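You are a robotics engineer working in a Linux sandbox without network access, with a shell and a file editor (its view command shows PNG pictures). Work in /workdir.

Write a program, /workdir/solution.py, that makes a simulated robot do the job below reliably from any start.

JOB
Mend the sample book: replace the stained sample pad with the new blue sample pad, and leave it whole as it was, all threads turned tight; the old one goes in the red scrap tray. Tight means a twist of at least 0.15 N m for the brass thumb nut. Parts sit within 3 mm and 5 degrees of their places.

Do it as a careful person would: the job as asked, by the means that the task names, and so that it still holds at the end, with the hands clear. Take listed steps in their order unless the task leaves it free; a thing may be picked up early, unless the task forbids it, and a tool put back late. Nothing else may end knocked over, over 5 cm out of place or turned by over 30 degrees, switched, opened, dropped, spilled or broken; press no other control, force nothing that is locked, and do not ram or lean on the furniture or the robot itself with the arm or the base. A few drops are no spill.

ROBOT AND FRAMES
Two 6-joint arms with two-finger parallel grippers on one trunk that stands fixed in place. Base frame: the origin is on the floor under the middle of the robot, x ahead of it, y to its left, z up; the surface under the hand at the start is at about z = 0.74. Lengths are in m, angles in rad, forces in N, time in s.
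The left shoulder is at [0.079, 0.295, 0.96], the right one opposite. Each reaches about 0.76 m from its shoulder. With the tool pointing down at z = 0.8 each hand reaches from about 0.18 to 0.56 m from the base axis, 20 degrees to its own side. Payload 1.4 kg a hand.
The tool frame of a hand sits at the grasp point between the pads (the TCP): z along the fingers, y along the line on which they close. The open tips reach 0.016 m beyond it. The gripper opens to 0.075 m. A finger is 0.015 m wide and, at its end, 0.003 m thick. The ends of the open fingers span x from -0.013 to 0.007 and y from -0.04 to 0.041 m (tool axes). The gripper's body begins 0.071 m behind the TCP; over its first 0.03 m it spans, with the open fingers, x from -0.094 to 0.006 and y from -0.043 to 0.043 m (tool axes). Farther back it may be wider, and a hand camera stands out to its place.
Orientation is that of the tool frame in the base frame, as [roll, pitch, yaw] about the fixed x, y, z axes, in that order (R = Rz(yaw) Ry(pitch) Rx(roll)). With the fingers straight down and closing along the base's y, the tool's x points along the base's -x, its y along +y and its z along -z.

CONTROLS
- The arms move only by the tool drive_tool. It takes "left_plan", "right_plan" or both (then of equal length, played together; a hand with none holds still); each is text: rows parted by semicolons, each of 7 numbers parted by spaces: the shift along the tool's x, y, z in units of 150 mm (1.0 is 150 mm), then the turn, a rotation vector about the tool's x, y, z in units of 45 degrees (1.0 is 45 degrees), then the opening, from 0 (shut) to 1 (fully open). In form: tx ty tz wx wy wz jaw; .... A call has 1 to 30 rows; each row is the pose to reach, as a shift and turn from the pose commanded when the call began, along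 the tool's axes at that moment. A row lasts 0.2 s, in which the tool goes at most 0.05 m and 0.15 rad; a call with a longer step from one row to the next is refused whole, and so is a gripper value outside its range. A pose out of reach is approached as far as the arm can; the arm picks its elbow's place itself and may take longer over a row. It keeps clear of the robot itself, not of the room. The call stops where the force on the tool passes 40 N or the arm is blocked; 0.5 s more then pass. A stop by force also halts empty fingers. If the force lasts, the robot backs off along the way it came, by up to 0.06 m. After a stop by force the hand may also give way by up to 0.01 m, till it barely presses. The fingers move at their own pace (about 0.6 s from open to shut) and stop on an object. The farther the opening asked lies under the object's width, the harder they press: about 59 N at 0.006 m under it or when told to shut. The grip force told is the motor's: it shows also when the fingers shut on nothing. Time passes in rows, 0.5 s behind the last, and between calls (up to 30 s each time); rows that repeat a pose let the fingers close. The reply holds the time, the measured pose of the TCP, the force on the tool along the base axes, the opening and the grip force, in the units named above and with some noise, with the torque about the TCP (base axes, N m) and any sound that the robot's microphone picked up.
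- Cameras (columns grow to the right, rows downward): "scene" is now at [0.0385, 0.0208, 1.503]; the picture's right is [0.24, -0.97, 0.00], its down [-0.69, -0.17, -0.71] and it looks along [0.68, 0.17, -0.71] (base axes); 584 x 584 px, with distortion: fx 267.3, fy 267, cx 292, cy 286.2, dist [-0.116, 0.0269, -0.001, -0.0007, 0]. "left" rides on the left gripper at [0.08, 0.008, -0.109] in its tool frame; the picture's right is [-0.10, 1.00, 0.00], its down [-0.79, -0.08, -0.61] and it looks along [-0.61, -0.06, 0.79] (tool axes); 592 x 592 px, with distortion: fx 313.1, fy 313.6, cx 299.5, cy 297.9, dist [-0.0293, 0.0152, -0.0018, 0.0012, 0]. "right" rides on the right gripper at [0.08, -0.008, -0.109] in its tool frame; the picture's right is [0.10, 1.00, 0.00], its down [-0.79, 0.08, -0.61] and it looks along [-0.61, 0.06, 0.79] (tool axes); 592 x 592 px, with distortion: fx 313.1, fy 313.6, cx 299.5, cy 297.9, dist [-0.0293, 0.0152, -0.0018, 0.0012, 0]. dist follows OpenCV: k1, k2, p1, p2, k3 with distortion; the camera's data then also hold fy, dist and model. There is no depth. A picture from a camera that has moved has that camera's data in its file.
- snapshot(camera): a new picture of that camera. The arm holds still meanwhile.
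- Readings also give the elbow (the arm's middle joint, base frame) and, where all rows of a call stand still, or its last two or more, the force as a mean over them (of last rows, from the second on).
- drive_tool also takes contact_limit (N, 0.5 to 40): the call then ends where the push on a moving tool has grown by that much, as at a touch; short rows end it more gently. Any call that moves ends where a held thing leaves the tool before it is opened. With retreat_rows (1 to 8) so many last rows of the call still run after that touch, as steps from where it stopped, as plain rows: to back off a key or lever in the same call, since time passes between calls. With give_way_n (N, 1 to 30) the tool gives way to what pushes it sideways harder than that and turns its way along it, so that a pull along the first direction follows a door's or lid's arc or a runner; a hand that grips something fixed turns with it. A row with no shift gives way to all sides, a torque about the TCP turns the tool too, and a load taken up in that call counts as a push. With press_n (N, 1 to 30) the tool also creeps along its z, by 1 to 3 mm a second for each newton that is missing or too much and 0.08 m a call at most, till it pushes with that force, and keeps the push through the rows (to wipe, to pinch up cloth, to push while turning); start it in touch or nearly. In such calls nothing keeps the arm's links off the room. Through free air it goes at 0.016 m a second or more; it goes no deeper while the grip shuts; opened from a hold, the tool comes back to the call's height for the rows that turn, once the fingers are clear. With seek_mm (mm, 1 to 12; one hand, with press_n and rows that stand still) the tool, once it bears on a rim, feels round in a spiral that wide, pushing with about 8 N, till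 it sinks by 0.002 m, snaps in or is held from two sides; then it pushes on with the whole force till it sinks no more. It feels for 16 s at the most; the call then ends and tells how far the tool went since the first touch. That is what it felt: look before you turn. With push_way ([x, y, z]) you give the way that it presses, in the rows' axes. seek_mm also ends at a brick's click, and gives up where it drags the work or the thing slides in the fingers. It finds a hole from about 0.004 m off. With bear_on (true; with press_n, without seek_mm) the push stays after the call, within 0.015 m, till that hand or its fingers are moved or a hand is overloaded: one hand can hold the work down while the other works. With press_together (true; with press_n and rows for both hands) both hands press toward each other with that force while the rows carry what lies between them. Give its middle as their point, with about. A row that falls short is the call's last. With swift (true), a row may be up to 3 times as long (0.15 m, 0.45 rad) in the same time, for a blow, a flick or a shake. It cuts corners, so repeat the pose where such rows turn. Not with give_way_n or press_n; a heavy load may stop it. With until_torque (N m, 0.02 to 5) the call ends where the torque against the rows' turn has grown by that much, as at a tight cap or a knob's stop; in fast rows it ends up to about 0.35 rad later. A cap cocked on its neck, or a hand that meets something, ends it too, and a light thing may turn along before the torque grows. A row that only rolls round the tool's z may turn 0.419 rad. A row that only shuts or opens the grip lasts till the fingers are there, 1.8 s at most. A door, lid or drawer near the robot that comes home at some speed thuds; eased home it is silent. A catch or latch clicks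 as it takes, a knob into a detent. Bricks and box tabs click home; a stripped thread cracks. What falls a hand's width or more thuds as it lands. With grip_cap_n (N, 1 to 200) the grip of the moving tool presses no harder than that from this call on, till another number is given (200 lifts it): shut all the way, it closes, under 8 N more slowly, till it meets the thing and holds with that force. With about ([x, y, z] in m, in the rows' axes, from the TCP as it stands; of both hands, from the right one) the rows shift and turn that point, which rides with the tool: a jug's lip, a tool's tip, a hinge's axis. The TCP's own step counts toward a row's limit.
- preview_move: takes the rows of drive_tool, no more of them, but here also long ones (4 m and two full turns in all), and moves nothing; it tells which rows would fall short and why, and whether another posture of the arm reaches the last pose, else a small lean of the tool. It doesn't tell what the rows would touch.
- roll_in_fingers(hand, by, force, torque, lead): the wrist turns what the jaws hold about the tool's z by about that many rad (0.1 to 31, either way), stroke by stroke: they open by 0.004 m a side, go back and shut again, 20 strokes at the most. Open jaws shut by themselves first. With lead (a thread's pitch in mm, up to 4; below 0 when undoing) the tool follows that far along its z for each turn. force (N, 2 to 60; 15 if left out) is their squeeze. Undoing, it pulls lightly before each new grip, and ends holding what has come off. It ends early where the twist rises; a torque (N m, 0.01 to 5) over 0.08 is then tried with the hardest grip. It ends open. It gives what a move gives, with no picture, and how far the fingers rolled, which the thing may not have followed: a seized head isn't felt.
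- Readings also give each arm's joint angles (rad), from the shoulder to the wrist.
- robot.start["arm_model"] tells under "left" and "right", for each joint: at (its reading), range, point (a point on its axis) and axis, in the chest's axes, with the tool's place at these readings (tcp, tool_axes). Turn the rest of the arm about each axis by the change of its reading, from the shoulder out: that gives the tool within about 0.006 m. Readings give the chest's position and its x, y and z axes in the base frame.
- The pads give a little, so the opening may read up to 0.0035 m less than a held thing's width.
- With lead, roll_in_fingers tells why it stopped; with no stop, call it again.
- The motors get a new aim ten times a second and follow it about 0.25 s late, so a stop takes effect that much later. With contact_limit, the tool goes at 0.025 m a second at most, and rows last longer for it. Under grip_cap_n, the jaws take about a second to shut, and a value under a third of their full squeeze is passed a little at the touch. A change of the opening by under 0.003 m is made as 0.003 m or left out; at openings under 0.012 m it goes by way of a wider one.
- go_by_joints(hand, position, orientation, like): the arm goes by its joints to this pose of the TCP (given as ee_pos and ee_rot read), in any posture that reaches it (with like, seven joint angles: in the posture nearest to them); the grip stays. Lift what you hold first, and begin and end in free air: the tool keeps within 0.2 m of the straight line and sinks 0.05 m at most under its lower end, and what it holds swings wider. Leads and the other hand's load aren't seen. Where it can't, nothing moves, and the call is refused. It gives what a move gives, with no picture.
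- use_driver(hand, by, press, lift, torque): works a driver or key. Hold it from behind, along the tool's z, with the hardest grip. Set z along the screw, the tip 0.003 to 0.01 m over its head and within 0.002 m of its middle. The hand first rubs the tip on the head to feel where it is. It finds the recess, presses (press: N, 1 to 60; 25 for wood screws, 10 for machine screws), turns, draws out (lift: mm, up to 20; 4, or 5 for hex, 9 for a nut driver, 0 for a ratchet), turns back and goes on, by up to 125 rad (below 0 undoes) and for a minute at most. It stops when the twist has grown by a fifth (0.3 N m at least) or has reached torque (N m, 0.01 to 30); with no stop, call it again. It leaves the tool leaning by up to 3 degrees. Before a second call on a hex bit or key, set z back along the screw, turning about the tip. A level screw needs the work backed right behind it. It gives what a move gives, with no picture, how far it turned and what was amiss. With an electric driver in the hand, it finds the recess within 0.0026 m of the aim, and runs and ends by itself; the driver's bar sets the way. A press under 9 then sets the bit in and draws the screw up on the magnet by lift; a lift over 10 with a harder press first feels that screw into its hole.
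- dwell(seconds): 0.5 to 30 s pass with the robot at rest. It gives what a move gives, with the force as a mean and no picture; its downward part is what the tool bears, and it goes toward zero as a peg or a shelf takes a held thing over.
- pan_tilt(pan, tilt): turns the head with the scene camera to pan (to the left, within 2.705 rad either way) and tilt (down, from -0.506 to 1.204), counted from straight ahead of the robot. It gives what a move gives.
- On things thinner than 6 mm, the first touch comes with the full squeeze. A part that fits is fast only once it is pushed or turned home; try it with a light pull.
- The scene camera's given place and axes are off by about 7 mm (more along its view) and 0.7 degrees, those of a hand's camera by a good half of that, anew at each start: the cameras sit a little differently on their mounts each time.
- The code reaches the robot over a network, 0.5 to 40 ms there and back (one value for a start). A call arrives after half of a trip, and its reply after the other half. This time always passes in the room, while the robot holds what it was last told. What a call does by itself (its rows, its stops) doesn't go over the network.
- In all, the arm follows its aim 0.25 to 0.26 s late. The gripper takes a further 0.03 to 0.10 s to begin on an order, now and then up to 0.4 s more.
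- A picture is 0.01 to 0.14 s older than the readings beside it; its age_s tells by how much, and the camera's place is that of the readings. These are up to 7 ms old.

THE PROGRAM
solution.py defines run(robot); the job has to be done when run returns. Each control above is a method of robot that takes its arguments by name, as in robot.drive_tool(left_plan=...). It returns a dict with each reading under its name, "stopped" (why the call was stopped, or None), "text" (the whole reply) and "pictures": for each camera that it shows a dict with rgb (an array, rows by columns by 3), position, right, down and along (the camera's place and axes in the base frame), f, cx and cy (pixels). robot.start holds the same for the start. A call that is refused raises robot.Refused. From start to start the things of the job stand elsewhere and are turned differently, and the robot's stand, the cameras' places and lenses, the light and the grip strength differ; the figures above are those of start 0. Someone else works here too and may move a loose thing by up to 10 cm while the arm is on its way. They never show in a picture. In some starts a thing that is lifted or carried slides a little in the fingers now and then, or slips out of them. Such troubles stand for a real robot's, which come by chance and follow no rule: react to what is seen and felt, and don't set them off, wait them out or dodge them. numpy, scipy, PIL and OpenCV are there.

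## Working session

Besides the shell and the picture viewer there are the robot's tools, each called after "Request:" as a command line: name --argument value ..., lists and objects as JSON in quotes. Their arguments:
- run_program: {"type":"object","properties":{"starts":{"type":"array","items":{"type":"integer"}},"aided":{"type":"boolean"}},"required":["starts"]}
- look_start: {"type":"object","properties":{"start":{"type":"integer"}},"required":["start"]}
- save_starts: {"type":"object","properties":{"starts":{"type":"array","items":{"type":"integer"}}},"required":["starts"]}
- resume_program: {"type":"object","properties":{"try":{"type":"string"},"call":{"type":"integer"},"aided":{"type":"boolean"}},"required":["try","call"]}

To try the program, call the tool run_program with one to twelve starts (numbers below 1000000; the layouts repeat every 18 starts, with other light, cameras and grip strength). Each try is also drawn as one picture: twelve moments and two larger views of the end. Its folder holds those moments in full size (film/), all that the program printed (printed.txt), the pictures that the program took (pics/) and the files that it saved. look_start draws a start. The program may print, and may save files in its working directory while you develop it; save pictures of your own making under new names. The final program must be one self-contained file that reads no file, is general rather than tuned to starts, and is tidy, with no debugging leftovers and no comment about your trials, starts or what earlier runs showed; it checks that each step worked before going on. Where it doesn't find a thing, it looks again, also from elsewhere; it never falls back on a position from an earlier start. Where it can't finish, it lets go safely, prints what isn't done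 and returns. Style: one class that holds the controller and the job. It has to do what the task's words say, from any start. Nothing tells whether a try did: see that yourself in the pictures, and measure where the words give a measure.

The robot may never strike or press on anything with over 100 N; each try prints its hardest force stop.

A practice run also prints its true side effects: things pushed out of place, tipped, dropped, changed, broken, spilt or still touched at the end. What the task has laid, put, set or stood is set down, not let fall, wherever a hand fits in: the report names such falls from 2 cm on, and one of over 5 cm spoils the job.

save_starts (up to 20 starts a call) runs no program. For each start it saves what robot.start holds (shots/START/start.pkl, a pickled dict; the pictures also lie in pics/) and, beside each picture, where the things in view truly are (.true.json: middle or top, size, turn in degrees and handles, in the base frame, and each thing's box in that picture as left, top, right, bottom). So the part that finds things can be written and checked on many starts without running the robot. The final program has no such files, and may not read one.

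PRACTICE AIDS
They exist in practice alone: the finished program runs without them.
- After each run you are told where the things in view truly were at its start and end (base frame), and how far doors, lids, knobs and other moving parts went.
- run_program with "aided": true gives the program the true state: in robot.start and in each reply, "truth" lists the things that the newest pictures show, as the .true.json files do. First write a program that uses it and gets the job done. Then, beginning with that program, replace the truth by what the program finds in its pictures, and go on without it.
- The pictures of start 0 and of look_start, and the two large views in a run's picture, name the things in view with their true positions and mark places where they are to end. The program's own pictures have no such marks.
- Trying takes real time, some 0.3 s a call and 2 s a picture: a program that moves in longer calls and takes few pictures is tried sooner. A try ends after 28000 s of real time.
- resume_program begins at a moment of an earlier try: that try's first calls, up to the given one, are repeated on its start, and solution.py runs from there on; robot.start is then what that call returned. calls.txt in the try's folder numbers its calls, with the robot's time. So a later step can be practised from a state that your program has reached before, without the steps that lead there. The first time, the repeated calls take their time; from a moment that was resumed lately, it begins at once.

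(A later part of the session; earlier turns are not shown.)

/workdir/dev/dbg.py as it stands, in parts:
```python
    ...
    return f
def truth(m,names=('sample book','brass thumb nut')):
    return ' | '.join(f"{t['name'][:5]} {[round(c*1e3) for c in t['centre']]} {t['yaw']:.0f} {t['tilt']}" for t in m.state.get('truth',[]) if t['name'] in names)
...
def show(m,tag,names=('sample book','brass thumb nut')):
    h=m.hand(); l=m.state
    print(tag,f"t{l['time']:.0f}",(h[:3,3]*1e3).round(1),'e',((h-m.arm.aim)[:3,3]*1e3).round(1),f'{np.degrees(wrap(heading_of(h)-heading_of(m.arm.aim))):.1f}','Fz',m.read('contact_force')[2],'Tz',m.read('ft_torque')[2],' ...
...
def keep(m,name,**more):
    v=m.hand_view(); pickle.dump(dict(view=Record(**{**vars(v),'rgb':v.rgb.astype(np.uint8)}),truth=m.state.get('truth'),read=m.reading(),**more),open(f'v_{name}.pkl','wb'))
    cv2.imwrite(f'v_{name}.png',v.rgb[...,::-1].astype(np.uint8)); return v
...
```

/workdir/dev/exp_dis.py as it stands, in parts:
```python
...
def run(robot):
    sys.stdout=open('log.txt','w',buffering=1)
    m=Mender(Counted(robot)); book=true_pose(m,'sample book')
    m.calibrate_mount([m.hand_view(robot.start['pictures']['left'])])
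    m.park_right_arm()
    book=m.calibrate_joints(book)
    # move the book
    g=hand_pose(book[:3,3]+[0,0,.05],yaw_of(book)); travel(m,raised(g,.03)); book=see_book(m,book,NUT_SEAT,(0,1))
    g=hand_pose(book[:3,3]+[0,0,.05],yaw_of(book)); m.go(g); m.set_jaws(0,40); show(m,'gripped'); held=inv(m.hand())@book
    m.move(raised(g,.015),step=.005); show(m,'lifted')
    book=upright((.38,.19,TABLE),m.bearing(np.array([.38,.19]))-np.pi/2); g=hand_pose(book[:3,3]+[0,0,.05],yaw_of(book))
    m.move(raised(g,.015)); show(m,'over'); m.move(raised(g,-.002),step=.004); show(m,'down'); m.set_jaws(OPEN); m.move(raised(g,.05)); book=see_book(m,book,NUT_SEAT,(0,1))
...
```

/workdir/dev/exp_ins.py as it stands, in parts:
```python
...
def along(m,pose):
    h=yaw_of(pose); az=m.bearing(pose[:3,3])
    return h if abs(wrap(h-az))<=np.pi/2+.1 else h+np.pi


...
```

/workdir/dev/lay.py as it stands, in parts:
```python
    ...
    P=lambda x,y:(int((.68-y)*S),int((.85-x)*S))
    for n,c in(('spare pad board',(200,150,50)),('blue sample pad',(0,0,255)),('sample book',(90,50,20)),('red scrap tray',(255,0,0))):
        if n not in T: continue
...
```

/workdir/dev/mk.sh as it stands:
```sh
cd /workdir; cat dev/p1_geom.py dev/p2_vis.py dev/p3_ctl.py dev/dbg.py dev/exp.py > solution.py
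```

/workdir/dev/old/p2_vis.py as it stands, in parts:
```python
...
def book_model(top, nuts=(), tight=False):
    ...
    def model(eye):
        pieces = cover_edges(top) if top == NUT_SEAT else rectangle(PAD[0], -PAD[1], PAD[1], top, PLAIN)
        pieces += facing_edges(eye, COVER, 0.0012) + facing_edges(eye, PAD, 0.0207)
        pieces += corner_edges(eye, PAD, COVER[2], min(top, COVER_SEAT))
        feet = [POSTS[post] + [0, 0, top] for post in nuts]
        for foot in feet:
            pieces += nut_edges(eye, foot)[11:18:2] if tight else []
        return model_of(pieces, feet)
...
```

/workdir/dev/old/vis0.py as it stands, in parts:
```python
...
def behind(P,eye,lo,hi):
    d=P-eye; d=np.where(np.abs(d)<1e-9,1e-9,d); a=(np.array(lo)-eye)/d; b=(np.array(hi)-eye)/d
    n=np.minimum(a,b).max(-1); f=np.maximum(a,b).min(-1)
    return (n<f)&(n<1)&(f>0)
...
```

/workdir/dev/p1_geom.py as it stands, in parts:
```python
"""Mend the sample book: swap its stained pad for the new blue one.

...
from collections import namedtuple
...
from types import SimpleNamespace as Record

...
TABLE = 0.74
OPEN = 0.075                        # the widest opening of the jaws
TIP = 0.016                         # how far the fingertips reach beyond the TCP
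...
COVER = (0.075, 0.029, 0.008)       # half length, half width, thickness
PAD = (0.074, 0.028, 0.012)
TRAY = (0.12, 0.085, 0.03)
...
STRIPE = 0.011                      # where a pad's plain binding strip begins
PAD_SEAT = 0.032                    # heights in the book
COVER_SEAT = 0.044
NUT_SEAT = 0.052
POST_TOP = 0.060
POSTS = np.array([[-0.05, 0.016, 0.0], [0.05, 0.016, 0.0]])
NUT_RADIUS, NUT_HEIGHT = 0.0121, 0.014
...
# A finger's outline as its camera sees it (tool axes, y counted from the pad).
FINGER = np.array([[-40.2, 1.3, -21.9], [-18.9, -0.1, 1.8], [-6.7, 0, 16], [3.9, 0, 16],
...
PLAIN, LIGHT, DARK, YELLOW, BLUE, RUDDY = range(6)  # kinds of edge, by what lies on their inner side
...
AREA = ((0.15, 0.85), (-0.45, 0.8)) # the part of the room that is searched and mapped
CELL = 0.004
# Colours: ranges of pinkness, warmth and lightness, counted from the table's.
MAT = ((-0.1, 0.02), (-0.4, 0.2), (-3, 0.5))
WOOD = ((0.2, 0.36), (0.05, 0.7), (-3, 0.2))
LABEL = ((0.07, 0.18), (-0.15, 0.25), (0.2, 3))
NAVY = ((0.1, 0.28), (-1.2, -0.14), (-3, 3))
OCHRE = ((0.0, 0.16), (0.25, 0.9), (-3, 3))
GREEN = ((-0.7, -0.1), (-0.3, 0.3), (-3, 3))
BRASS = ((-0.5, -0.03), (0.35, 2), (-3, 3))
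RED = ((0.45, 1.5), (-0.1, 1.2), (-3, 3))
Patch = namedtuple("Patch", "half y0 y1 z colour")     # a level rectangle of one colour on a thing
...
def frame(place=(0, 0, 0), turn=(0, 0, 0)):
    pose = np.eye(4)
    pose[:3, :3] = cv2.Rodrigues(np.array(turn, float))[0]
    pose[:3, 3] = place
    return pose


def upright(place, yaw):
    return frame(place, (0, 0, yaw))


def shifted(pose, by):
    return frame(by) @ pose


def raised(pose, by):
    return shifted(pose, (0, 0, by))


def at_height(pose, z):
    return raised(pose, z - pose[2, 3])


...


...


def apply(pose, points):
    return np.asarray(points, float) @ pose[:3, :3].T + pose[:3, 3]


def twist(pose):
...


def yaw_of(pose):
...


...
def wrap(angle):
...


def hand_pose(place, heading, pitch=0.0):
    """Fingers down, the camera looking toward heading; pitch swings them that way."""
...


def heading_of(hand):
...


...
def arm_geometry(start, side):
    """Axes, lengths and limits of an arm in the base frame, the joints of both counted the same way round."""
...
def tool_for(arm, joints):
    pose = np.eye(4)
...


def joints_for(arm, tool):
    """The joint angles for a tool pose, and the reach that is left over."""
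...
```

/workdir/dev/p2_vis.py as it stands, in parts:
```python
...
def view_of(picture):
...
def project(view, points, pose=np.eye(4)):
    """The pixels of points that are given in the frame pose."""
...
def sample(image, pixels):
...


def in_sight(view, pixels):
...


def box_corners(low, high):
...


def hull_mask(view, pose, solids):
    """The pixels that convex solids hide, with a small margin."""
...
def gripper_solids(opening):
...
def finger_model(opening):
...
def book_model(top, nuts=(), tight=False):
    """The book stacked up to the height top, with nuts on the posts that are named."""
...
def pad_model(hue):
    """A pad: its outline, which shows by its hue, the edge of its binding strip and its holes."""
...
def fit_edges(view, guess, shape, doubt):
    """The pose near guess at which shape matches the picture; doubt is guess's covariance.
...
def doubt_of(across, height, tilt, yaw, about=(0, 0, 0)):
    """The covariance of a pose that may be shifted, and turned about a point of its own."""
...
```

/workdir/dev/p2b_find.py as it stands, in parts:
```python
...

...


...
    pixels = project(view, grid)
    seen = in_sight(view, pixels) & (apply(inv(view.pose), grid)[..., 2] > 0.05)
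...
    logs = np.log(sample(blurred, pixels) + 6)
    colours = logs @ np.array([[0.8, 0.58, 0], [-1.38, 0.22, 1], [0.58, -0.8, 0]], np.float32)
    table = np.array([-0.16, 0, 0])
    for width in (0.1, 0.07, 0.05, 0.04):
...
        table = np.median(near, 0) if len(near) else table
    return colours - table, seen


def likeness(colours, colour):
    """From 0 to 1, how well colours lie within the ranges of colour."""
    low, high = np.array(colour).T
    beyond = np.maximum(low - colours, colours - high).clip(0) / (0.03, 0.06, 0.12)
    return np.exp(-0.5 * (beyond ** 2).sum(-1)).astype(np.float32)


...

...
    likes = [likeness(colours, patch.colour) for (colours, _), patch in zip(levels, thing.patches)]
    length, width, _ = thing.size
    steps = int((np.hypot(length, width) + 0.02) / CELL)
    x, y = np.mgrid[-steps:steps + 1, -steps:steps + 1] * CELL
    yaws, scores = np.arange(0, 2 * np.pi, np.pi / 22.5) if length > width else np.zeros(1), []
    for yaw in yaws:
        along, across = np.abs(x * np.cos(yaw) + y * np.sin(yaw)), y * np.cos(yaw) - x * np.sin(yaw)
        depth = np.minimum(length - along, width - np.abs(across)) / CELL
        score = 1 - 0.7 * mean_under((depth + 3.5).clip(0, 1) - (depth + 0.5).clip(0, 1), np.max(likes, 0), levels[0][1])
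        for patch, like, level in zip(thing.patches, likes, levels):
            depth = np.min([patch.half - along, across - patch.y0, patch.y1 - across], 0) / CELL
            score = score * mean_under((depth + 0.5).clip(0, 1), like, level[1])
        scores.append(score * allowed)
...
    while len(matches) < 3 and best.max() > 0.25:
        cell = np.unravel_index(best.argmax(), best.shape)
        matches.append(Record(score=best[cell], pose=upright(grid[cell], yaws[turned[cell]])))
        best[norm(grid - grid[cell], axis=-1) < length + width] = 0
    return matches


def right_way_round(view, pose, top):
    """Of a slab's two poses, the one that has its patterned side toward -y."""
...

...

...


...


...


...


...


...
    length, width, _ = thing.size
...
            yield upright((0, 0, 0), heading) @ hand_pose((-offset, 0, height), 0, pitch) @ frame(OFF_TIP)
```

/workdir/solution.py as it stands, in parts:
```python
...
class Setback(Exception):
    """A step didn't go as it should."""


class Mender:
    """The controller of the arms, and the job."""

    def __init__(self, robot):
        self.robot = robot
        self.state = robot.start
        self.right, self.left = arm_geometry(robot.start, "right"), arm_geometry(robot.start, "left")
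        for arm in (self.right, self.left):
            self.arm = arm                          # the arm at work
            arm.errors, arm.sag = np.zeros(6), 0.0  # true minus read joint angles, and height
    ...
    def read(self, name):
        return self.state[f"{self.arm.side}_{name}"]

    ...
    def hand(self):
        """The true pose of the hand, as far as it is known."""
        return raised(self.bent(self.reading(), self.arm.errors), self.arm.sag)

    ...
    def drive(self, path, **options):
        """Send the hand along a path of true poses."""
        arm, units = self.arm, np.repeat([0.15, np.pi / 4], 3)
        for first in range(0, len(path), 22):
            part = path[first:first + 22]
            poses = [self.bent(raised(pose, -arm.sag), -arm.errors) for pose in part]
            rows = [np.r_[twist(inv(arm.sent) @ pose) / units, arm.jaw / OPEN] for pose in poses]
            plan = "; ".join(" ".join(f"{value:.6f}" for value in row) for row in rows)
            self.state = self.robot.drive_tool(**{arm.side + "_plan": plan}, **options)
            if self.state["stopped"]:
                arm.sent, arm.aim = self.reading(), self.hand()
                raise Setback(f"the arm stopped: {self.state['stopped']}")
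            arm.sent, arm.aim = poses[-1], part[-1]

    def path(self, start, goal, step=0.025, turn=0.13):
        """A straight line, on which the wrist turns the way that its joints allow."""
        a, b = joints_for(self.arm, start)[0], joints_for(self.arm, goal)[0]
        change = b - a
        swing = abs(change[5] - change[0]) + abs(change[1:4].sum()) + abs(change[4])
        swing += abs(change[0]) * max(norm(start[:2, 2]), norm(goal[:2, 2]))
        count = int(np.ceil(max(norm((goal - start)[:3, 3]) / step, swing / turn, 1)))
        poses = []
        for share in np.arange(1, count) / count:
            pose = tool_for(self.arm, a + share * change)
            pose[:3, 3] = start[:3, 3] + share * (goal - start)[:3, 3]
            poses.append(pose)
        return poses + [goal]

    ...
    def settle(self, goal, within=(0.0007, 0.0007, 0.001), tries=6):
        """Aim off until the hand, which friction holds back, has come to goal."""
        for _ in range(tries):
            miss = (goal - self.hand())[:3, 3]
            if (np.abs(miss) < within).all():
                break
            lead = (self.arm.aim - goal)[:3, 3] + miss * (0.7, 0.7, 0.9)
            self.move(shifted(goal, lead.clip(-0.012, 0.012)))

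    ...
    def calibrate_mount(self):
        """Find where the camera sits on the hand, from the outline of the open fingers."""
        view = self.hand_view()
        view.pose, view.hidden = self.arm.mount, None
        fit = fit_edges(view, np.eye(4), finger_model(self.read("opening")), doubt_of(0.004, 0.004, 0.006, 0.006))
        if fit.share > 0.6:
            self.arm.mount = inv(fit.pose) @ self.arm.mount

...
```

View /tmp/a.png

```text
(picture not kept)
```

```bash
cd /workdir; python3 - <<'E'
s=open('dev/p2b_find.py').read()
a=s.index('def grid_at'); b=s.index('def likeness')
s=s[:a]+'''def grid_over(area):
    x, y = np.meshgrid(*(np.arange(low, high, CELL) for low, high in area), indexing="ij")
    return np.stack([x, y, np.full_like(x, TABLE)], -1)


def top_view(view, grid):
    """The picture laid on a level grid: its colours, counted from the table's, and where they were seen."""
    pixels = project(view, grid)
    seen = in_sight(view, pixels) & (apply(inv(view.pose), grid)[..., 2] > 0.05)
    blurred = cv2.GaussianBlur(view.rgb, (0, 0), 0.3 * CELL * view.focus[0] / (view.pose[2, 3] - TABLE + 0.05))
    logs = np.log(sample(blurred, pixels) + 6)
    colours = logs @ np.array([[0.8, 0.58, 0], [-1.38, 0.22, 1], [0.58, -0.8, 0]], np.float32)
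    table = np.array([-0.16, 0, 0])
    for width in (0.1, 0.07, 0.05, 0.04):
        near = colours[seen & (np.abs(colours[..., 0] - table[0]) < width)]
        table = np.median(near, 0) if len(near) else table
    return colours - table, seen


'''+s[b:]
a=s.index('def spot'); b=s.index('    length, width, _ = thing.size')
s=s[:a]+'''def spot(view, thing, grid, allowed=1):
    """The poses on a level grid at which a thing's patches of colour match the picture, the best first."""
    levels = [top_view(view, grid + (0, 0, patch.z)) for patch in thing.patches]
    likes = [likeness(colours, patch.colour) for (colours, _), patch in zip(levels, thing.patches)]
'''+s[b:]
s=s.replace("np.max(likes, 0), seen)","np.max(likes, 0), levels[0][1])").replace("score * table","score * allowed")
s=s.replace("best, turned, grid, matches = np.max(scores, 0), np.argmax(scores, 0), grid_at(floor), []","best, turned, matches = np.max(scores, 0), np.argmax(scores, 0), []")
s+='''# ---------------------------------------------------------------- things

def thing_of(name, size, shape, patches, **more):
    """floors are the heights at which it may lie, hold that of the fingertips on it, seat its own in the book."""
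    usual = dict(pose=None, floors=(0.0,), hold=0.003, seat=PAD_SEAT, least_share=0.4)
    return Record(name=name, size=size, shape=shape, patches=patches, **{**usual, **more})


def coat(size, colour, *heights):
    return [Patch(size[0], -size[1], size[1], z, colour) for z in heights]


def corners_of(thing):
    x, y, z = thing.size
    return box_corners((-x, -y, 0), (x, y, z))


def points_in(solids):
    """Points that fill convex solids."""
    shares = np.linspace(0, 1, 13)[:, None]
    return np.vstack([a + shares * (b - a) for corners in solids for a, b in combinations(corners, 2)])


def gap_to(thing, points):
    """How far points lie outside a thing's box, or from the walls of the tray."""
    x, y, z = thing.size
    beyond = np.abs(apply(inv(thing.pose), points) - (0, 0, z / 2)) - (x, y, z / 2)
    if thing.size == TRAY:
        return np.maximum(beyond.max(-1), -beyond[..., :2].max(-1) - TRAY_WALL)
    return beyond.max(-1)


def grips_on(thing):
    """Poses of the hand on a thing: upright on its middle first, then leaning and toward an end."""
    length, width, _ = thing.size
    offsets, headings = ((0, 0.02, 0.04, 0.057), (0, np.pi)) if length > width else ((0,), (0, -0.8, 0.8, -1.6, 1.6))
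    for pitch, offset in sorted(product((0, 0.2, 0.38, 0.55), offsets), key=lambda pair: pair[0] + 11 * pair[1]):
        height = thing.hold + TIP * np.cos(pitch) + 0.007 * np.sin(pitch)
        for heading in headings:
            yield upright((0, 0, 0), heading) @ hand_pose((-offset, 0, height), 0, pitch) @ PAD_MIDDLE


'''
open('dev/p2b_find.py','w').write(s.replace("@ PAD_MIDDLE","@ frame(OFF_TIP)"))
s=open('dev/p1_geom.py').read()
s=s.replace("from types import","from itertools import combinations, islice, product\nfrom types import")
s=s.replace("STRIPE =","TRAY_WALL = 0.004\nBOARD = (0.1, 0.05, 0.012)\nSTRIPE =")
s=s.replace("COVER = (",'''OFF_TIP = (0.003, 0, 0)             # from the middle of the fingers' pads to the TCP
CAMERA_BOX = ((0, -0.035, -0.16), (0.097, 0.035, -0.096))
STIFFNESS = np.array([80, 80, 80, 10, 10, 10])      # of the joints, in N m per rad
COVER = (''',1)
s=s.replace("# A finger's outline",'''THREAD = 0.005                      # how far a nut travels on its post
LEAD = 0.0008 / (2 * np.pi)         # and how far for each rad
SWING = 1.7                         # a stroke rolls the wrist this far to either side
# A finger's outline''')
s=s.replace("MAT = ((-0.04, 0.03)","MAT = ((-0.1, 0.02)")
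s=s.replace('''def apply(pose''','''def levelled(pose, z=None):
    return upright((*pose[:2, 3], pose[2, 3] if z is None else z), yaw_of(pose))


def apart(a, b):
    return norm((a - b)[:2, 3])


def apply(pose''')
open('dev/p1_geom.py','w').write(s)
E
cat > dev/p3_ctl.py <<'E'
class Setback(Exception):
    """A step didn't go as it should."""


class Mender:
    """The controller of the arms, and the job."""

    def __init__(self, robot):
        self.robot = robot
        self.state = robot.start
        self.right, self.left = arm_geometry(robot.start, "right"), arm_geometry(robot.start, "left")
        for arm in (self.right, self.left):
            self.arm = arm                                      # the arm at work
            arm.errors, arm.shift = np.zeros(6), np.zeros(3)    # true minus read joint angles, and place
            arm.sent = self.reading()                           # the pose commanded, as the robot counts it
            arm.aim = self.reading()                            # the true pose that is meant by it
            arm.jaw, arm.push = OPEN, 0.0
            arm.mount = inv(arm.sent) @ view_of(robot.start["pictures"][arm.side]).pose
            arm.calibrated = False
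        nut = (NUT_RADIUS, NUT_RADIUS, NUT_HEIGHT)
        self.nuts = [thing_of("thumb nut", nut, nut_model, coat(nut, BRASS, 0.009), hold=0.004, least_share=0.22)
                     for _ in POSTS]
        self.cover = thing_of("cover", COVER, cover_model, hold=0.002, seat=COVER_SEAT, patches=[
            Patch(0.075, 0.002, 0.029, 0.008, WOOD), Patch(0.05, -0.023, -0.001, 0.008, LABEL)])
        self.green = thing_of("green pad", PAD, None, coat(PAD, GREEN, 0.012), seat=PAD_SEAT - PAD[2])
        self.old = thing_of("stained pad", PAD, pad_model(YELLOW), coat(PAD, OCHRE, 0.008))
        self.new = thing_of("blue pad", PAD, pad_model(BLUE), coat(PAD, NAVY, 0.008), floors=(BOARD[2], 0.0))
        self.tray = thing_of("scrap tray", TRAY, tray_model, coat(TRAY, RED, 0.004, 0.026))
        self.board = thing_of("board", BOARD, None, coat(BOARD, OCHRE, 0.009))
        self.book = thing_of("book", (*COVER[:2], POST_TOP + 0.008), None, None)
        self.things = [self.book, self.tray, self.board, self.new, self.old, self.cover, *self.nuts]
        self.note_book([self.green, self.old, self.cover], {0, 1})
        self.held, self.load = None, None       # the thing that is carried, and its pose in the hand
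        self.free = None                        # the cells of AREA that show bare table
        self.home, self.bench = None, None      # where the book lay, and where it is worked on
        self.screwed = [0.0, 0.0]               # how far each nut has been turned on again
        self.tight = set()
        self.scrapped = False

    def note_book(self, stack, posts):
        """Record which parts are in the book now, and which posts have their nuts."""
        self.stack, self.posts = stack, set(posts)
        part = stack[-1]
        top = part.seat + part.size[2]
        self.book.shape = book_model(top, sorted(posts))
        self.book.patches = [patch._replace(z=patch.z + part.seat) for patch in part.patches]
        self.book.hold = top - 0.018
        for fitted in stack + [self.nuts[post] for post in posts]:
            fitted.pose = None

    def in_book(self, part):
        return any(part is other for other in self.stack)

    # ------------------------------------------------------------ the hand's pose

    def read(self, name):
        return self.state[f"{self.arm.side}_{name}"]

    def reading(self):
        return frame(self.read("ee_pos"), Rotation.from_euler("xyz", self.read("ee_rot")).as_rotvec())

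    def corrected(self, reading, errors, shift):
        joints = joints_for(self.arm, reading)[0]
        return shifted(tool_for(self.arm, joints + errors) @ inv(tool_for(self.arm, joints)) @ reading, shift)

    def hand(self):
        """The true pose of the hand, as far as it is known."""
        return self.corrected(self.reading(), self.arm.errors, self.arm.shift)

    def bearing(self, pose):
        return np.arctan2(pose[1, 3] - self.arm.base[1], pose[0, 3] - self.arm.base[0])

    def ahead(self, bearing, distance, height=0.0):
        return np.r_[self.arm.base[:2] + distance * np.array([np.cos(bearing), np.sin(bearing)]), TABLE + height]

    def nearer(self, pose, by):
        bearing = self.bearing(pose)
        return shifted(pose, (-by * np.cos(bearing), -by * np.sin(bearing), 0))

    def reachable(self, pose, margin=0.06):
        joints, spare = joints_for(self.arm, shifted(pose, -self.arm.shift))
        joints = joints - self.arm.errors
        low, high = self.arm.limits.T
        return spare > margin / 10 and (joints > low + margin).all() and (joints < high - margin).all()

    def others(self, thing):
        return [other for other in self.things if other.pose is not None and other is not thing]

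    def room_for(self, poses, but=None):
        """The least distance from the hand and its load, at these poses, to the things on the table."""
        solids = gripper_solids(OPEN) + [box_corners(*CAMERA_BOX)]
        points = points_in(solids + ([apply(self.load, corners_of(self.held))] if self.held else gripper_solids(0)))
        points = np.vstack([apply(pose, points) for pose in poses])
        points = points[points[:, 2] < TABLE + 0.1]
        return min([gap_to(other, points).min(initial=1) for other in self.others(but) if other is not self.board] + [1])

    def possible(self, pose, thing):
        """Whether the hand can come down on a thing, or with it, to pose."""
        return self.reachable(pose) and self.reachable(raised(pose, 0.02)) and self.room_for([pose], thing) > 0.004

    # ------------------------------------------------------------ moving

    def command_for(self, pose):
        """What to ask of the robot, within its joints' limits, for the hand to be at pose and push as it should."""
        arm = self.arm
        joints = joints_for(arm, shifted(pose, -arm.shift))[0]
        if arm.push:
            levers = [(tool_for(arm, joints + step) - tool_for(arm, joints))[2, 3] / 1e-4 for step in np.eye(6) * 1e-4]
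            joints = joints - arm.push * np.array(levers) / STIFFNESS
        low, high = arm.limits.T
        return tool_for(arm, np.clip(joints - arm.errors, low + (0.03, 0.03, 0.15, 0.03, 0.03, 0.03), high - 0.03))

    def drive(self, path, **options):
        """Send the hand along a path of true poses."""
        arm, poses = self.arm, [self.arm.sent]
        for pose in path:
            start, goal = poses[-1], self.command_for(pose)
            change = twist(inv(start) @ goal)
            poses += [goal] if norm(change[:3]) < 0.045 and norm(change[3:]) < 0.145 else self.path(start, goal)
        for first in range(1, len(poses), 22):
            part, units = poses[first:first + 22], np.repeat([0.15, np.pi / 4], 3)
            rows = [np.r_[twist(inv(arm.sent) @ pose) / units, arm.jaw / OPEN] for pose in part]
            plan = "; ".join(" ".join(f"{value:.6f}" for value in row) for row in rows)
            self.state = self.robot.drive_tool(**{arm.side + "_plan": plan}, **options)
            arm.sent = part[-1]
            lag = twist(inv(arm.sent) @ self.reading())
            if self.state["stopped"] or norm(lag[:3]) + 0.1 * norm(lag[3:]) > 0.045 + 0.003 * arm.push:
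                arm.sent, arm.aim, arm.push = self.reading(), self.hand(), 0.0
                raise Setback(f"the {arm.side} arm stopped short: {self.state['stopped'] or 'it was held back'}")
        arm.aim = path[-1]
        if self.held and self.read("opening") < self.held.size[1]:
            raise Setback(f"the {self.held.name} slipped out of the fingers")

    def path(self, start, goal, step=0.025, turn=0.13):
        """A straight line, on which the wrist turns the way that its joints allow."""
        a, b = joints_for(self.arm, start)[0], joints_for(self.arm, goal)[0]
        change = b - a
        swing = abs(change[5] - change[0]) + abs(change[1:4].sum()) + abs(change[4])
        swing += abs(change[0]) * max(norm(start[:2, 2]), norm(goal[:2, 2]))
        count = int(np.ceil(max(norm((goal - start)[:3, 3]) / step, swing / turn, 1)))
        poses = []
        for share in np.arange(1, count) / count:
            pose = tool_for(self.arm, a + share * change)
            pose[:3, 3] = start[:3, 3] + share * (goal - start)[:3, 3]
            poses.append(pose)
        return poses + [goal]

    def move(self, *goals, step=0.025):
        starts = (self.arm.aim,) + goals
        self.drive([pose for a, b in zip(starts, goals) for pose in self.path(a, b, step)])

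    def travel(self, goal):
        """Go up, over and down to goal, no higher than what is in the way demands."""
        for height in TABLE + np.arange(0.05, 0.16, 0.008):
            a, b = (at_height(pose, max(pose[2, 3], height)) for pose in (self.arm.aim, goal))
            if self.room_for([a] + self.path(a, b)) > 0.014:
                break
        self.move(a, a, b, b, goal, step=0.02)

    def settle(self, goal, within=(0.0007, 0.0007, 0.001), tries=6):
        """Aim off until the hand, which friction holds back, has come to goal."""
        for _ in range(tries):
            miss = (goal - self.hand())[:3, 3]
            if (np.abs(miss) < within).all():
                break
            lead = (self.arm.aim - goal)[:3, 3] + miss * (0.7, 0.7, 0.9)
            self.move(shifted(goal, lead.clip((-0.016, -0.016, -0.008), 0.016)))

    def go(self, goal):
        self.move(goal, step=0.008)
        self.settle(goal)

    def set_jaws(self, opening, force=200):
        self.arm.jaw = opening
        self.drive([self.arm.aim], grip_cap_n=force)

    def bear_down(self, force):
        for self.arm.push in np.linspace(self.arm.push, force, 4)[1:]:
            self.drive([self.arm.aim])

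    def park(self):
        bearing = 0.1 * np.sign(self.arm.base[1])
        self.travel(hand_pose(self.ahead(bearing, 0.24, 0.2), bearing))

    def use(self, arm):
        if arm is not self.arm:
            self.park()
            self.arm = arm

    # ------------------------------------------------------------ looking

    def hand_view(self):
        side = self.arm.side
        view = view_of(self.robot.snapshot(camera=side)["pictures"][side])
        view.hand = self.hand()
        view.pose = view.hand @ self.arm.mount
        view.hidden = hull_mask(view, view.hand, gripper_solids(self.read("opening")))
        return view

    def view_past_load(self):
        """A picture that also tells how the held thing sits in the fingers now."""
        view, thing = self.hand_view(), self.held
        doubt = doubt_of(0.002, 0.0003, 0.002, 0.001) if thing.size[2] == NUT_HEIGHT else np.diag(
            np.array([0.003, 0.001, 0.001, 0.003, 0.04, 0.01]) ** 2)
        fit = fit_edges(view, view.hand @ self.load, thing.shape, doubt)
        if fit.share < 0.7 * thing.least_share:
            raise Setback(f"the {thing.name} has shifted in the fingers")
        self.load = inv(view.hand) @ fit.pose
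        view.hidden |= hull_mask(view, fit.pose, [corners_of(thing)])
        return view

    def doubt_about(self, thing):
        """How far off a thing that lies level may be seen; a nut is too small to show its height."""
        if not self.arm.calibrated:
            return doubt_of(0.006, 0.007, 0.045, 0.06, (0, 0, thing.hold))
        if thing.size[2] == NUT_HEIGHT:
            return doubt_of(0.004, 0.0003, 0.002, 0.001)
        if thing is self.book and not self.in_book(self.cover):
            return doubt_of(0.004, 0.0005, 0.004, 0.04, (0, 0, thing.hold))
        return doubt_of(0.004, 0.002, 0.01, 0.04, (0, 0, thing.hold))

    def track(self, thing, view=None):
        """Refine the pose of a thing that should still lie where it was."""
        guess = levelled(thing.pose, TABLE) if thing is self.book else thing.pose
        fit = fit_edges(view or self.hand_view(), guess, thing.shape, self.doubt_about(thing))
        if fit.share < 0.8 * thing.least_share:
            raise Setback(f"the {thing.name} isn't where it was")
        thing.pose = fit.pose

    def recognise(self, thing, view):
        """Find a thing anywhere near its last place in a close picture; False if it isn't there."""
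        grid = grid_over(thing.pose[:2, 3, None] + (-0.2, 0.2))
        guesses = [match.pose for floor in thing.floors for match in spot(view, thing, grid + (0, 0, floor))[:2]]
        fits = [fit_edges(view, guess, thing.shape, self.doubt_about(thing)) for guess in guesses + [thing.pose]]
        if thing.size == PAD:
            guesses = [right_way_round(view, fit.pose, PAD[2]) for fit in fits if fit.share > 0.15]
            fits = [fit_edges(view, guess, thing.shape, doubt) for guess in guesses
                    for doubt in (self.doubt_about(thing), doubt_of(0.005, 0.005, 0.1, 0.05))]
        fits = [fit for fit in fits if fit.share > thing.least_share]
        if fits:
            thing.pose = max(fits, key=lambda fit: fit.share * fit.count).pose
        return bool(fits)

    def viewpoint(self, thing, side=0.0, pitch=None, distance=None):
        """A pose from which the camera has a thing in full view, with the hand clear of everything."""
        top = raised(thing.pose, thing.patches[0].z)
        back = frame((0, 0, -(distance or 0.025 + 2 * thing.size[1])))
        for lean in np.arange(0, 0.61, 0.1) if pitch is None else [pitch]:
            pose = hand_pose(top[:3, 3], self.bearing(top) + side, lean) @ back
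            if self.reachable(pose, 0.15):
                break
        for _ in range(60):
            if joints_for(self.arm, shifted(pose, -self.arm.shift))[1] < 0.015:
                pose = self.nearer(pose, 0.01)
            elif self.room_for([pose]) < 0.02:
                pose = raised(pose, 0.005)
            else:
                break
        return pose

    def inspect(self, thing):
        for _ in range(3):
            before = thing.pose
            self.travel(self.viewpoint(thing))
            if self.arm.jaw < OPEN:
                self.set_jaws(OPEN)
            if not self.recognise(thing, self.hand_view()):
                return False
            if apart(before, thing.pose) < 0.03:
                break
        return True

    def survey(self):
        """Look over the table from above, and map where it is bare."""
        grid, views, outward = grid_over(AREA), [], np.sign(self.arm.base[1])
        free = np.zeros(grid.shape[:2], bool)
        for bearing, pitch in ((-0.8, 0.15), (-0.55, 0.45), (-0.25, 0.15), (0.05, 0.45), (0.25, 0.15)):
            self.travel(hand_pose(self.ahead(outward * bearing, 0.29, 0.3), outward * bearing, pitch))
            views.append(self.hand_view())
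            colours, seen = top_view(views[-1], grid)
            free |= seen & (cv2.blur(likeness(colours, MAT), (3, 3)) > 0.5)
        self.free = cv2.morphologyEx(free.astype(np.uint8), cv2.MORPH_OPEN, np.ones((5, 5), np.uint8))
        return views

    def matches_in(self, views, thing):
        table = cv2.fillConvexPoly(self.free.copy(), cv2.convexHull(cv2.findNonZero(self.free)), 1)
        grid = grid_over(AREA) + (0, 0, thing.floors[0])
        return sorted((match for view in views for match in spot(view, thing, grid, table)), key=lambda m: -m.score)

    def find(self, thing):
        """Look closely at a thing; if it isn't there, search the table for it."""
        if thing.pose is not None and self.inspect(thing):
            return
        tried, last = [], thing.pose
        for match in self.matches_in(self.survey(), thing):
            if len(tried) < 4 and all(apart(match.pose, pose) > 0.04 for pose in tried):
                tried.append(match.pose)
                thing.pose = match.pose
                if self.inspect(thing):
                    return
        thing.pose = last
        raise Setback(f"the {thing.name} can't be found")

    def calibrate_mount(self):
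        """Find where the camera sits on the hand, from the outline of the open fingers."""
        view = self.hand_view()
        view.pose, view.hidden = self.arm.mount, None
        fit = fit_edges(view, np.eye(4), finger_model(self.read("opening")), doubt_of(0.004, 0.004, 0.006, 0.006))
        if fit.share > 0.6:
            self.arm.mount = inv(fit.pose) @ self.arm.mount

    def calibrate_joints(self, thing):
        """Look at a thing that lies on the table from several sides and solve for the joints' errors."""
        arm, sights, place = self.arm, [], levelled(thing.pose, TABLE)
        for side, pitch, distance in ((-1.4, 0, 0.06), (-0.7, 0.35, 0.09), (0, 0, 0.06), (0, 0.5, 0.06),
                                      (0.7, 0.35, 0.09), (1.4, 0, 0.06)):
            self.travel(self.viewpoint(thing, side, pitch, distance))
            view = self.hand_view()
            doubt = doubt_of(0.008, 0.005, 0.04, 0.06, (inv(place) @ view.hand)[:3, 3])
            fit = fit_edges(view, thing.pose, thing.shape, doubt)
            if fit.share > 0.45 and fit.count > 22:
                held = inv(fit.pose) @ view.hand
                noise = 4 * inv(fit.firmness) + doubt_of(0.0008, 0.0005, 0.004, 0.003, held[:3, 3])
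                sights.append((self.reading(), held, np.linalg.cholesky(inv(noise)).T))
        if len(sights) < 4:
            raise Setback(f"the {thing.name} wasn't seen well from all sides")

        def unpack(values):
            return values[:6], values[6:9], place @ upright((*values[9:11], 0), values[11])

        def misfit(values):
            errors, shift, pose = unpack(values)
            terms = [weight @ twist(inv(pose) @ self.corrected(read, errors, shift) @ inv(held))
                     for read, held, weight in sights]
            drift = (self.corrected(middle, errors, shift) - middle)[:3, 3]
            return np.concatenate(terms + [values / spread, drift / 0.003])

        middle = hand_pose(self.ahead(0, 0.35, 0.2), 0)
        spread = np.array([0.01, 0.015, 0.025, 0.05, 0.03, 0.08, 0.03, 0.03, 0.003, 0.03, 0.03, 0.1])
        solution = least_squares(misfit, np.zeros(12), x_scale=spread, loss="soft_l1", f_scale=2)
        if solution.cost > 150:
            raise Setback(f"the views of the {thing.name} don't agree")
        arm.errors, arm.shift, thing.pose = unpack(solution.x)
        arm.aim, arm.calibrated = self.corrected(arm.sent, arm.errors, arm.shift), True
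        print('calib', len(sights), np.degrees(arm.errors).round(2), solution.x[6:].round(4), solution.cost)  #DBG

    # ------------------------------------------------------------ handling

    def free_spots(self, thing, near, yaws):
        """Poses on the bare table that leave room round a thing, the nearest first."""
        grid, free = grid_over(AREA), self.free.copy()
        length, width, _ = thing.size
        if thing is self.book:
            free[gap_to(thing, grid) < 0.03] = 1
        for other in self.others(thing):
            free[gap_to(other, grid) < (0.035 if other is self.book else 0.005)] = 0
        room = cv2.distanceTransform(free, cv2.DIST_L2, 5) * CELL - width - 0.025
        places = grid[::3, ::3][room[::3, ::3] > 0]
        for place in places[np.argsort(norm(places - near, axis=1))]:
            for yaw in yaws:
                pose = upright(place, yaw)
                ends = apply(pose, np.outer((-1, 1), (length - width / 2, 0, 0)))
                if sample(room, ((ends - grid[0, 0]) / CELL)[None, :, 1::-1]).min() > 0:
                    yield pose

    def rest_spots(self, thing):
        """Where a part can wait: the pads between the arms, the others on the outer side."""
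        near = np.array([0.34, -0.02, TABLE]) if thing.size == PAD else self.ahead(0.2, 0.28)
        return list(islice(self.free_spots(thing, near, np.pi / 4 * np.array([-2, 2, -3, 1, -1, 3, 0, 4])), 400))

    def choose_grip(self, thing, goals):
        """The first grip that the hand can take and bring to one of goals, with that goal; or None."""
        for grip in grips_on(thing):
            if self.possible(thing.pose @ grip, thing):
                for goal in goals:
                    if self.possible(goal @ grip, thing):
                        return grip, goal
        return None

    def close_on(self, thing, grip, width, force=200):
        """Come down on a thing, correcting by sight, and shut the fingers on its width."""
        above = raised(thing.pose @ grip, 0.03)
        if apart(self.arm.aim, above) > 0.008 or abs(wrap(heading_of(self.arm.aim) - heading_of(above))) > 0.3:
            self.travel(above)
        self.arm.jaw = min(OPEN, width + 0.021)
        for _ in range(3):
            self.track(thing)
            goal = thing.pose @ grip
            if norm((goal - self.hand())[:3, 3]) < 0.0018:
                break
            if (self.hand() - goal)[2, 3] > 0.012:
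                self.move(at_height(goal, self.arm.aim[2, 3]))
            self.go(goal)
        if (self.hand() - goal)[2, 3] > 0.004:
            raise Setback(f"the fingers didn't get down beside the {thing.name}")
        self.set_jaws(0, force)
        if abs(self.read("opening") - width + 0.001) > 0.004:
            raise Setback(f"the fingers didn't close properly on the {thing.name}")

    def take_up(self, thing, pose):
        """Count a gripped thing as carried; the fingers have centred it between them."""
        load = inv(self.hand()) @ pose
        load[1, 3] = 0
        self.held, self.load, thing.pose = thing, load, None

    def pick(self, thing, grip):
        self.close_on(thing, grip, 2 * thing.size[1])
        self.take_up(thing, thing.pose)
        self.move(raised(self.arm.aim, 0.025), step=0.006)
        self.view_past_load()

    def let_go(self):
        """Take the strain off the arm and open the fingers."""
        width = self.read("opening")
        if self.held:
            self.held.pose, self.held = self.hand() @ self.load, None
        self.move(shifted(self.arm.aim, (self.hand() - self.arm.aim)[:3, 3] - (0, 0, 0.001)), step=0.005)
        self.set_jaws(min(OPEN, width + 0.021))

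    def set_down(self, goal, onto=None):
        """Lower the held thing to goal until it bears, and let go; goal moves with the thing onto."""
        thing = self.held
        self.travel(raised(goal @ inv(self.load), 0.04 if onto is self.tray else 0.02))
        if onto:
            relative = inv(onto.pose) @ goal
            self.track(onto, self.view_past_load())
            goal = levelled(onto.pose @ relative)
        pose = goal @ inv(self.load)
        self.settle(at_height(pose, self.hand()[2, 3]), (0.002, 0.002, 0.005))
        for depth in (0.002, 0.006, 0.01):
            self.move(at_height(shifted(pose, (self.arm.aim - pose)[:3, 3]), pose[2, 3] - depth), step=0.004)
            if (self.hand() - self.arm.aim)[2, 3] > 0.0045:
                break
        if (self.hand() - pose)[2, 3] > 0.012:
            raise Setback(f"the {thing.name} came down on something")
        self.let_go()
        thing.pose = levelled(thing.pose, goal[2, 3])
        self.move(raised(self.arm.aim, 0.03), step=0.01)

    def put_aside(self):
        thing = self.held
        for goal in self.rest_spots(thing):
            if self.possible(goal @ inv(self.load), thing):
                return self.set_down(goal)
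        raise Setback(f"there is no room for the {thing.name}")

    def rake(self, thing):
        """Reach over a thing with shut fingers and draw its nearer end toward the robot."""
        length, width, _ = thing.size
        end, side = np.sign(apply(inv(thing.pose), self.arm.base)[:2])
        for share, pitch, roll in product((0.5, 0.8), np.arange(0, 1.06, 0.07), (1, -1)):
            tip = thing.pose @ frame((end * share * length, -side * (width + 0.008 + 0.012 * pitch), 0.003))
            pose = hand_pose(tip[:3, 3], self.bearing(tip), pitch) @ frame((0, 0, -TIP), (0, 0, roll * np.pi / 2))
            if self.possible(pose, thing):
                break
        else:
            raise Setback(f"the {thing.name} lies out of reach")
        relative = inv(thing.pose) @ pose
        self.travel(raised(pose, thing.size[2] + 0.02))
        self.track(thing)
        pose = shifted(pose, (thing.pose @ relative - pose)[:3, 3])
        self.set_jaws(0)
        self.go(pose)
        for by in (0.02, 0.04, 0.06):
            lead = (self.arm.aim - self.hand())[2, 3]
            self.move(raised(self.nearer(pose, by), np.clip(lead, -0.006, 0.01)), step=0.004)
        self.move(raised(self.nearer(self.hand(), -0.006), 0.04), step=0.008)

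    def plan_carry(self, thing, goals):
        """Find a thing, rake it within reach if need be, and choose a grip and one of the poses that goals() gives."""
        for _ in range(6):
            self.find(thing)
            choice = self.choose_grip(thing, goals())
            if choice:
                return choice
            self.rake(thing)
        raise Setback(f"the {thing.name} can't be gripped where it lies")

E
cat > dev/p4_job.py <<'E'
    # ------------------------------------------------------------ the book

    def slide_book(self, *route):
        """Slide the book along a route of poses, as far as the arm reaches."""
        book = self.book
        for short in np.arange(0, 0.045, 0.005):
            poses = route[:-1] + (self.nearer(route[-1], short),)
            grips = (grip for grip in grips_on(book) if self.possible(book.pose @ grip, book)
                     and all(self.reachable(pose @ grip) for pose in poses))
            grip = next(grips, None)
            if grip is not None:
                break
        else:
            return self.rake(book)
        self.close_on(book, grip, 2 * COVER[1], 40)
        grip = inv(levelled(book.pose, TABLE)) @ self.hand()
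        self.move(*(raised(pose @ grip, 0.003) for pose in poses), step=0.008)
        self.settle(poses[-1] @ grip, (0.001, 0.001, 0.004))
        self.let_go()
        self.move(raised(self.arm.aim, 0.05), step=0.01)

    def book_is_at(self, pose, distance, angle):
        return apart(self.book.pose, pose) < distance and abs(wrap(yaw_of(self.book.pose) - yaw_of(pose))) < angle

    def choose_bench(self):
        """A place that the book can slide to, where it lies across the arm and the wrist turns freely over it."""
        book, bearing = self.book, self.bearing(self.book.pose)
        near, body = self.ahead(np.clip(bearing, -0.45, -0.25), 0.34), points_in([corners_of(book)])
        across = np.pi / 2 * np.sign(wrap(yaw_of(book.pose) - bearing))

        def cost(bench):
            route = [shifted(book.pose, share * (bench - book.pose)[:3, 3]) for share in np.linspace(0.15, 1, 9)]
            points = np.vstack([apply(pose, body) for pose in route + [bench]])
            room = min([gap_to(other, points).min() for other in self.others(book)] + [0.02])
            return norm(bench[:3, 3] - near) - 5 * room

        spots = islice(self.free_spots(book, near, [self.bearing(frame(near)) + across]), 150)
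        bench = min(spots, key=cost, default=frame(near))
        return upright(bench[:3, 3], self.bearing(bench) + across)

    def fetch_book(self):
        """See that the book lies on the bench."""
        self.use(self.left)
        for _ in range(5):
            self.find(self.book)
            if self.bench is None:
                self.home, self.bench = levelled(self.book.pose, TABLE), self.choose_bench()
            if self.book_is_at(self.bench, 0.025, 0.25):
                return
            self.slide_book(upright(self.bench[:3, 3], yaw_of(self.book.pose)), self.bench)
        raise Setback("the book can't be brought within reach")

    def return_book(self):
        self.use(self.left)
        self.find(self.book)
        for _ in range(3):
            if not self.book_is_at(self.home, 0.003, 0.04):
                self.slide_book(upright((*self.book.pose[:2, 3], TABLE), yaw_of(self.home)), self.home)
                self.find(self.book)
        if not self.book_is_at(self.home, 0.045, 0.3):
            raise Setback("the book isn't back in its place")

    def take_off(self, part):
        """Lift the uppermost part off the posts and lay it on the table."""
        self.fetch_book()
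        seat = frame((0, 0, part.seat))
        grips = [seat @ raised(grip, part.size[2] - 0.005 - part.hold - 0.002) for grip in islice(grips_on(part), 2)]
        self.close_on(self.book, max(grips, key=lambda grip: self.reachable(self.book.pose @ grip)), 2 * part.size[1])
        self.take_up(part, self.book.pose @ seat)
        self.note_book(self.stack[:-1], ())
        self.lift_off()
        self.put_aside()
        self.find(part)

    def lift_off(self):
        """Draw the held part straight up and off the posts, and see that the book stays behind."""
        start = shifted(self.arm.aim, (self.hand() - self.arm.aim)[:3, 3])
        self.move(raised(start, TABLE + POST_TOP + 0.016 - (start @ self.load)[2, 3]), step=0.003)
        self.track(self.book, self.view_past_load())

    def put_on(self, part):
        """Pick a part up by its middle and thread it on the posts."""
        self.fetch_book()
        over = frame((0, 0, POST_TOP + 0.012))
        for _ in range(3):
            grip, goal = self.plan_carry(part, lambda: self.rest_spots(part))
            if norm(grip[:2, 3]) < 0.005 and grip[2, 2] < -0.999:
                break
            self.pick(part, grip)
            self.set_down(goal)
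        self.pick(part, grip)
        self.travel(levelled(self.book.pose, TABLE) @ over @ frame((0.02 * np.sign(grip[1, 1]), -0.025, 0.004)) @ inv(self.load))
        self.track(self.book, self.view_past_load())
        pose = levelled(self.book.pose) @ frame((0, 0, POST_TOP + 0.003)) @ inv(self.load)
        self.move(raised(pose, 0.008), pose, step=0.008)
        self.settle(pose, (0.0005, 0.0005, 0.003))
        self.rock_down(self.book.pose[2, 3] + part.seat)
        self.let_go()
        self.note_book(self.stack + [part], ())
        self.find(self.book)

    def rock_down(self, floor):
        """Let the held part sink to the height floor under a light touch, rocking it so that it doesn't catch."""
        centre, beat, stuck = self.arm.aim, 0, 0
        pivot, height = (centre @ self.load)[:3, 3], (self.hand() @ self.load)[2, 3]
        while height > floor + 0.0015:
            radius, top, path = min(0.002 + 0.0007 * stuck, 0.005), self.hand()[2, 3] - 0.001, []
            for share in np.linspace(0, 1, 22):
                beat += 1
                sway = radius * np.sin(0.55 * beat) * np.array([np.cos(0.13 * beat), np.sin(0.13 * beat), 0])
                pose = upright(pivot + sway, 0.015 * np.sin(0.37 * beat)) @ frame(-pivot) @ centre
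                path.append(at_height(pose, top - share * (0.002 if stuck else 0.004)))
            self.drive(path)
            before, height = height, (self.hand() @ self.load)[2, 3]
            stuck = stuck + 1 if before - height < 0.001 else 0
            print(f'   rock {(height - floor) * 1e3:.1f}')  #DBG
            if stuck > 1 and height < floor + 0.0035:
                break
            if stuck > 8 or beat > 800:
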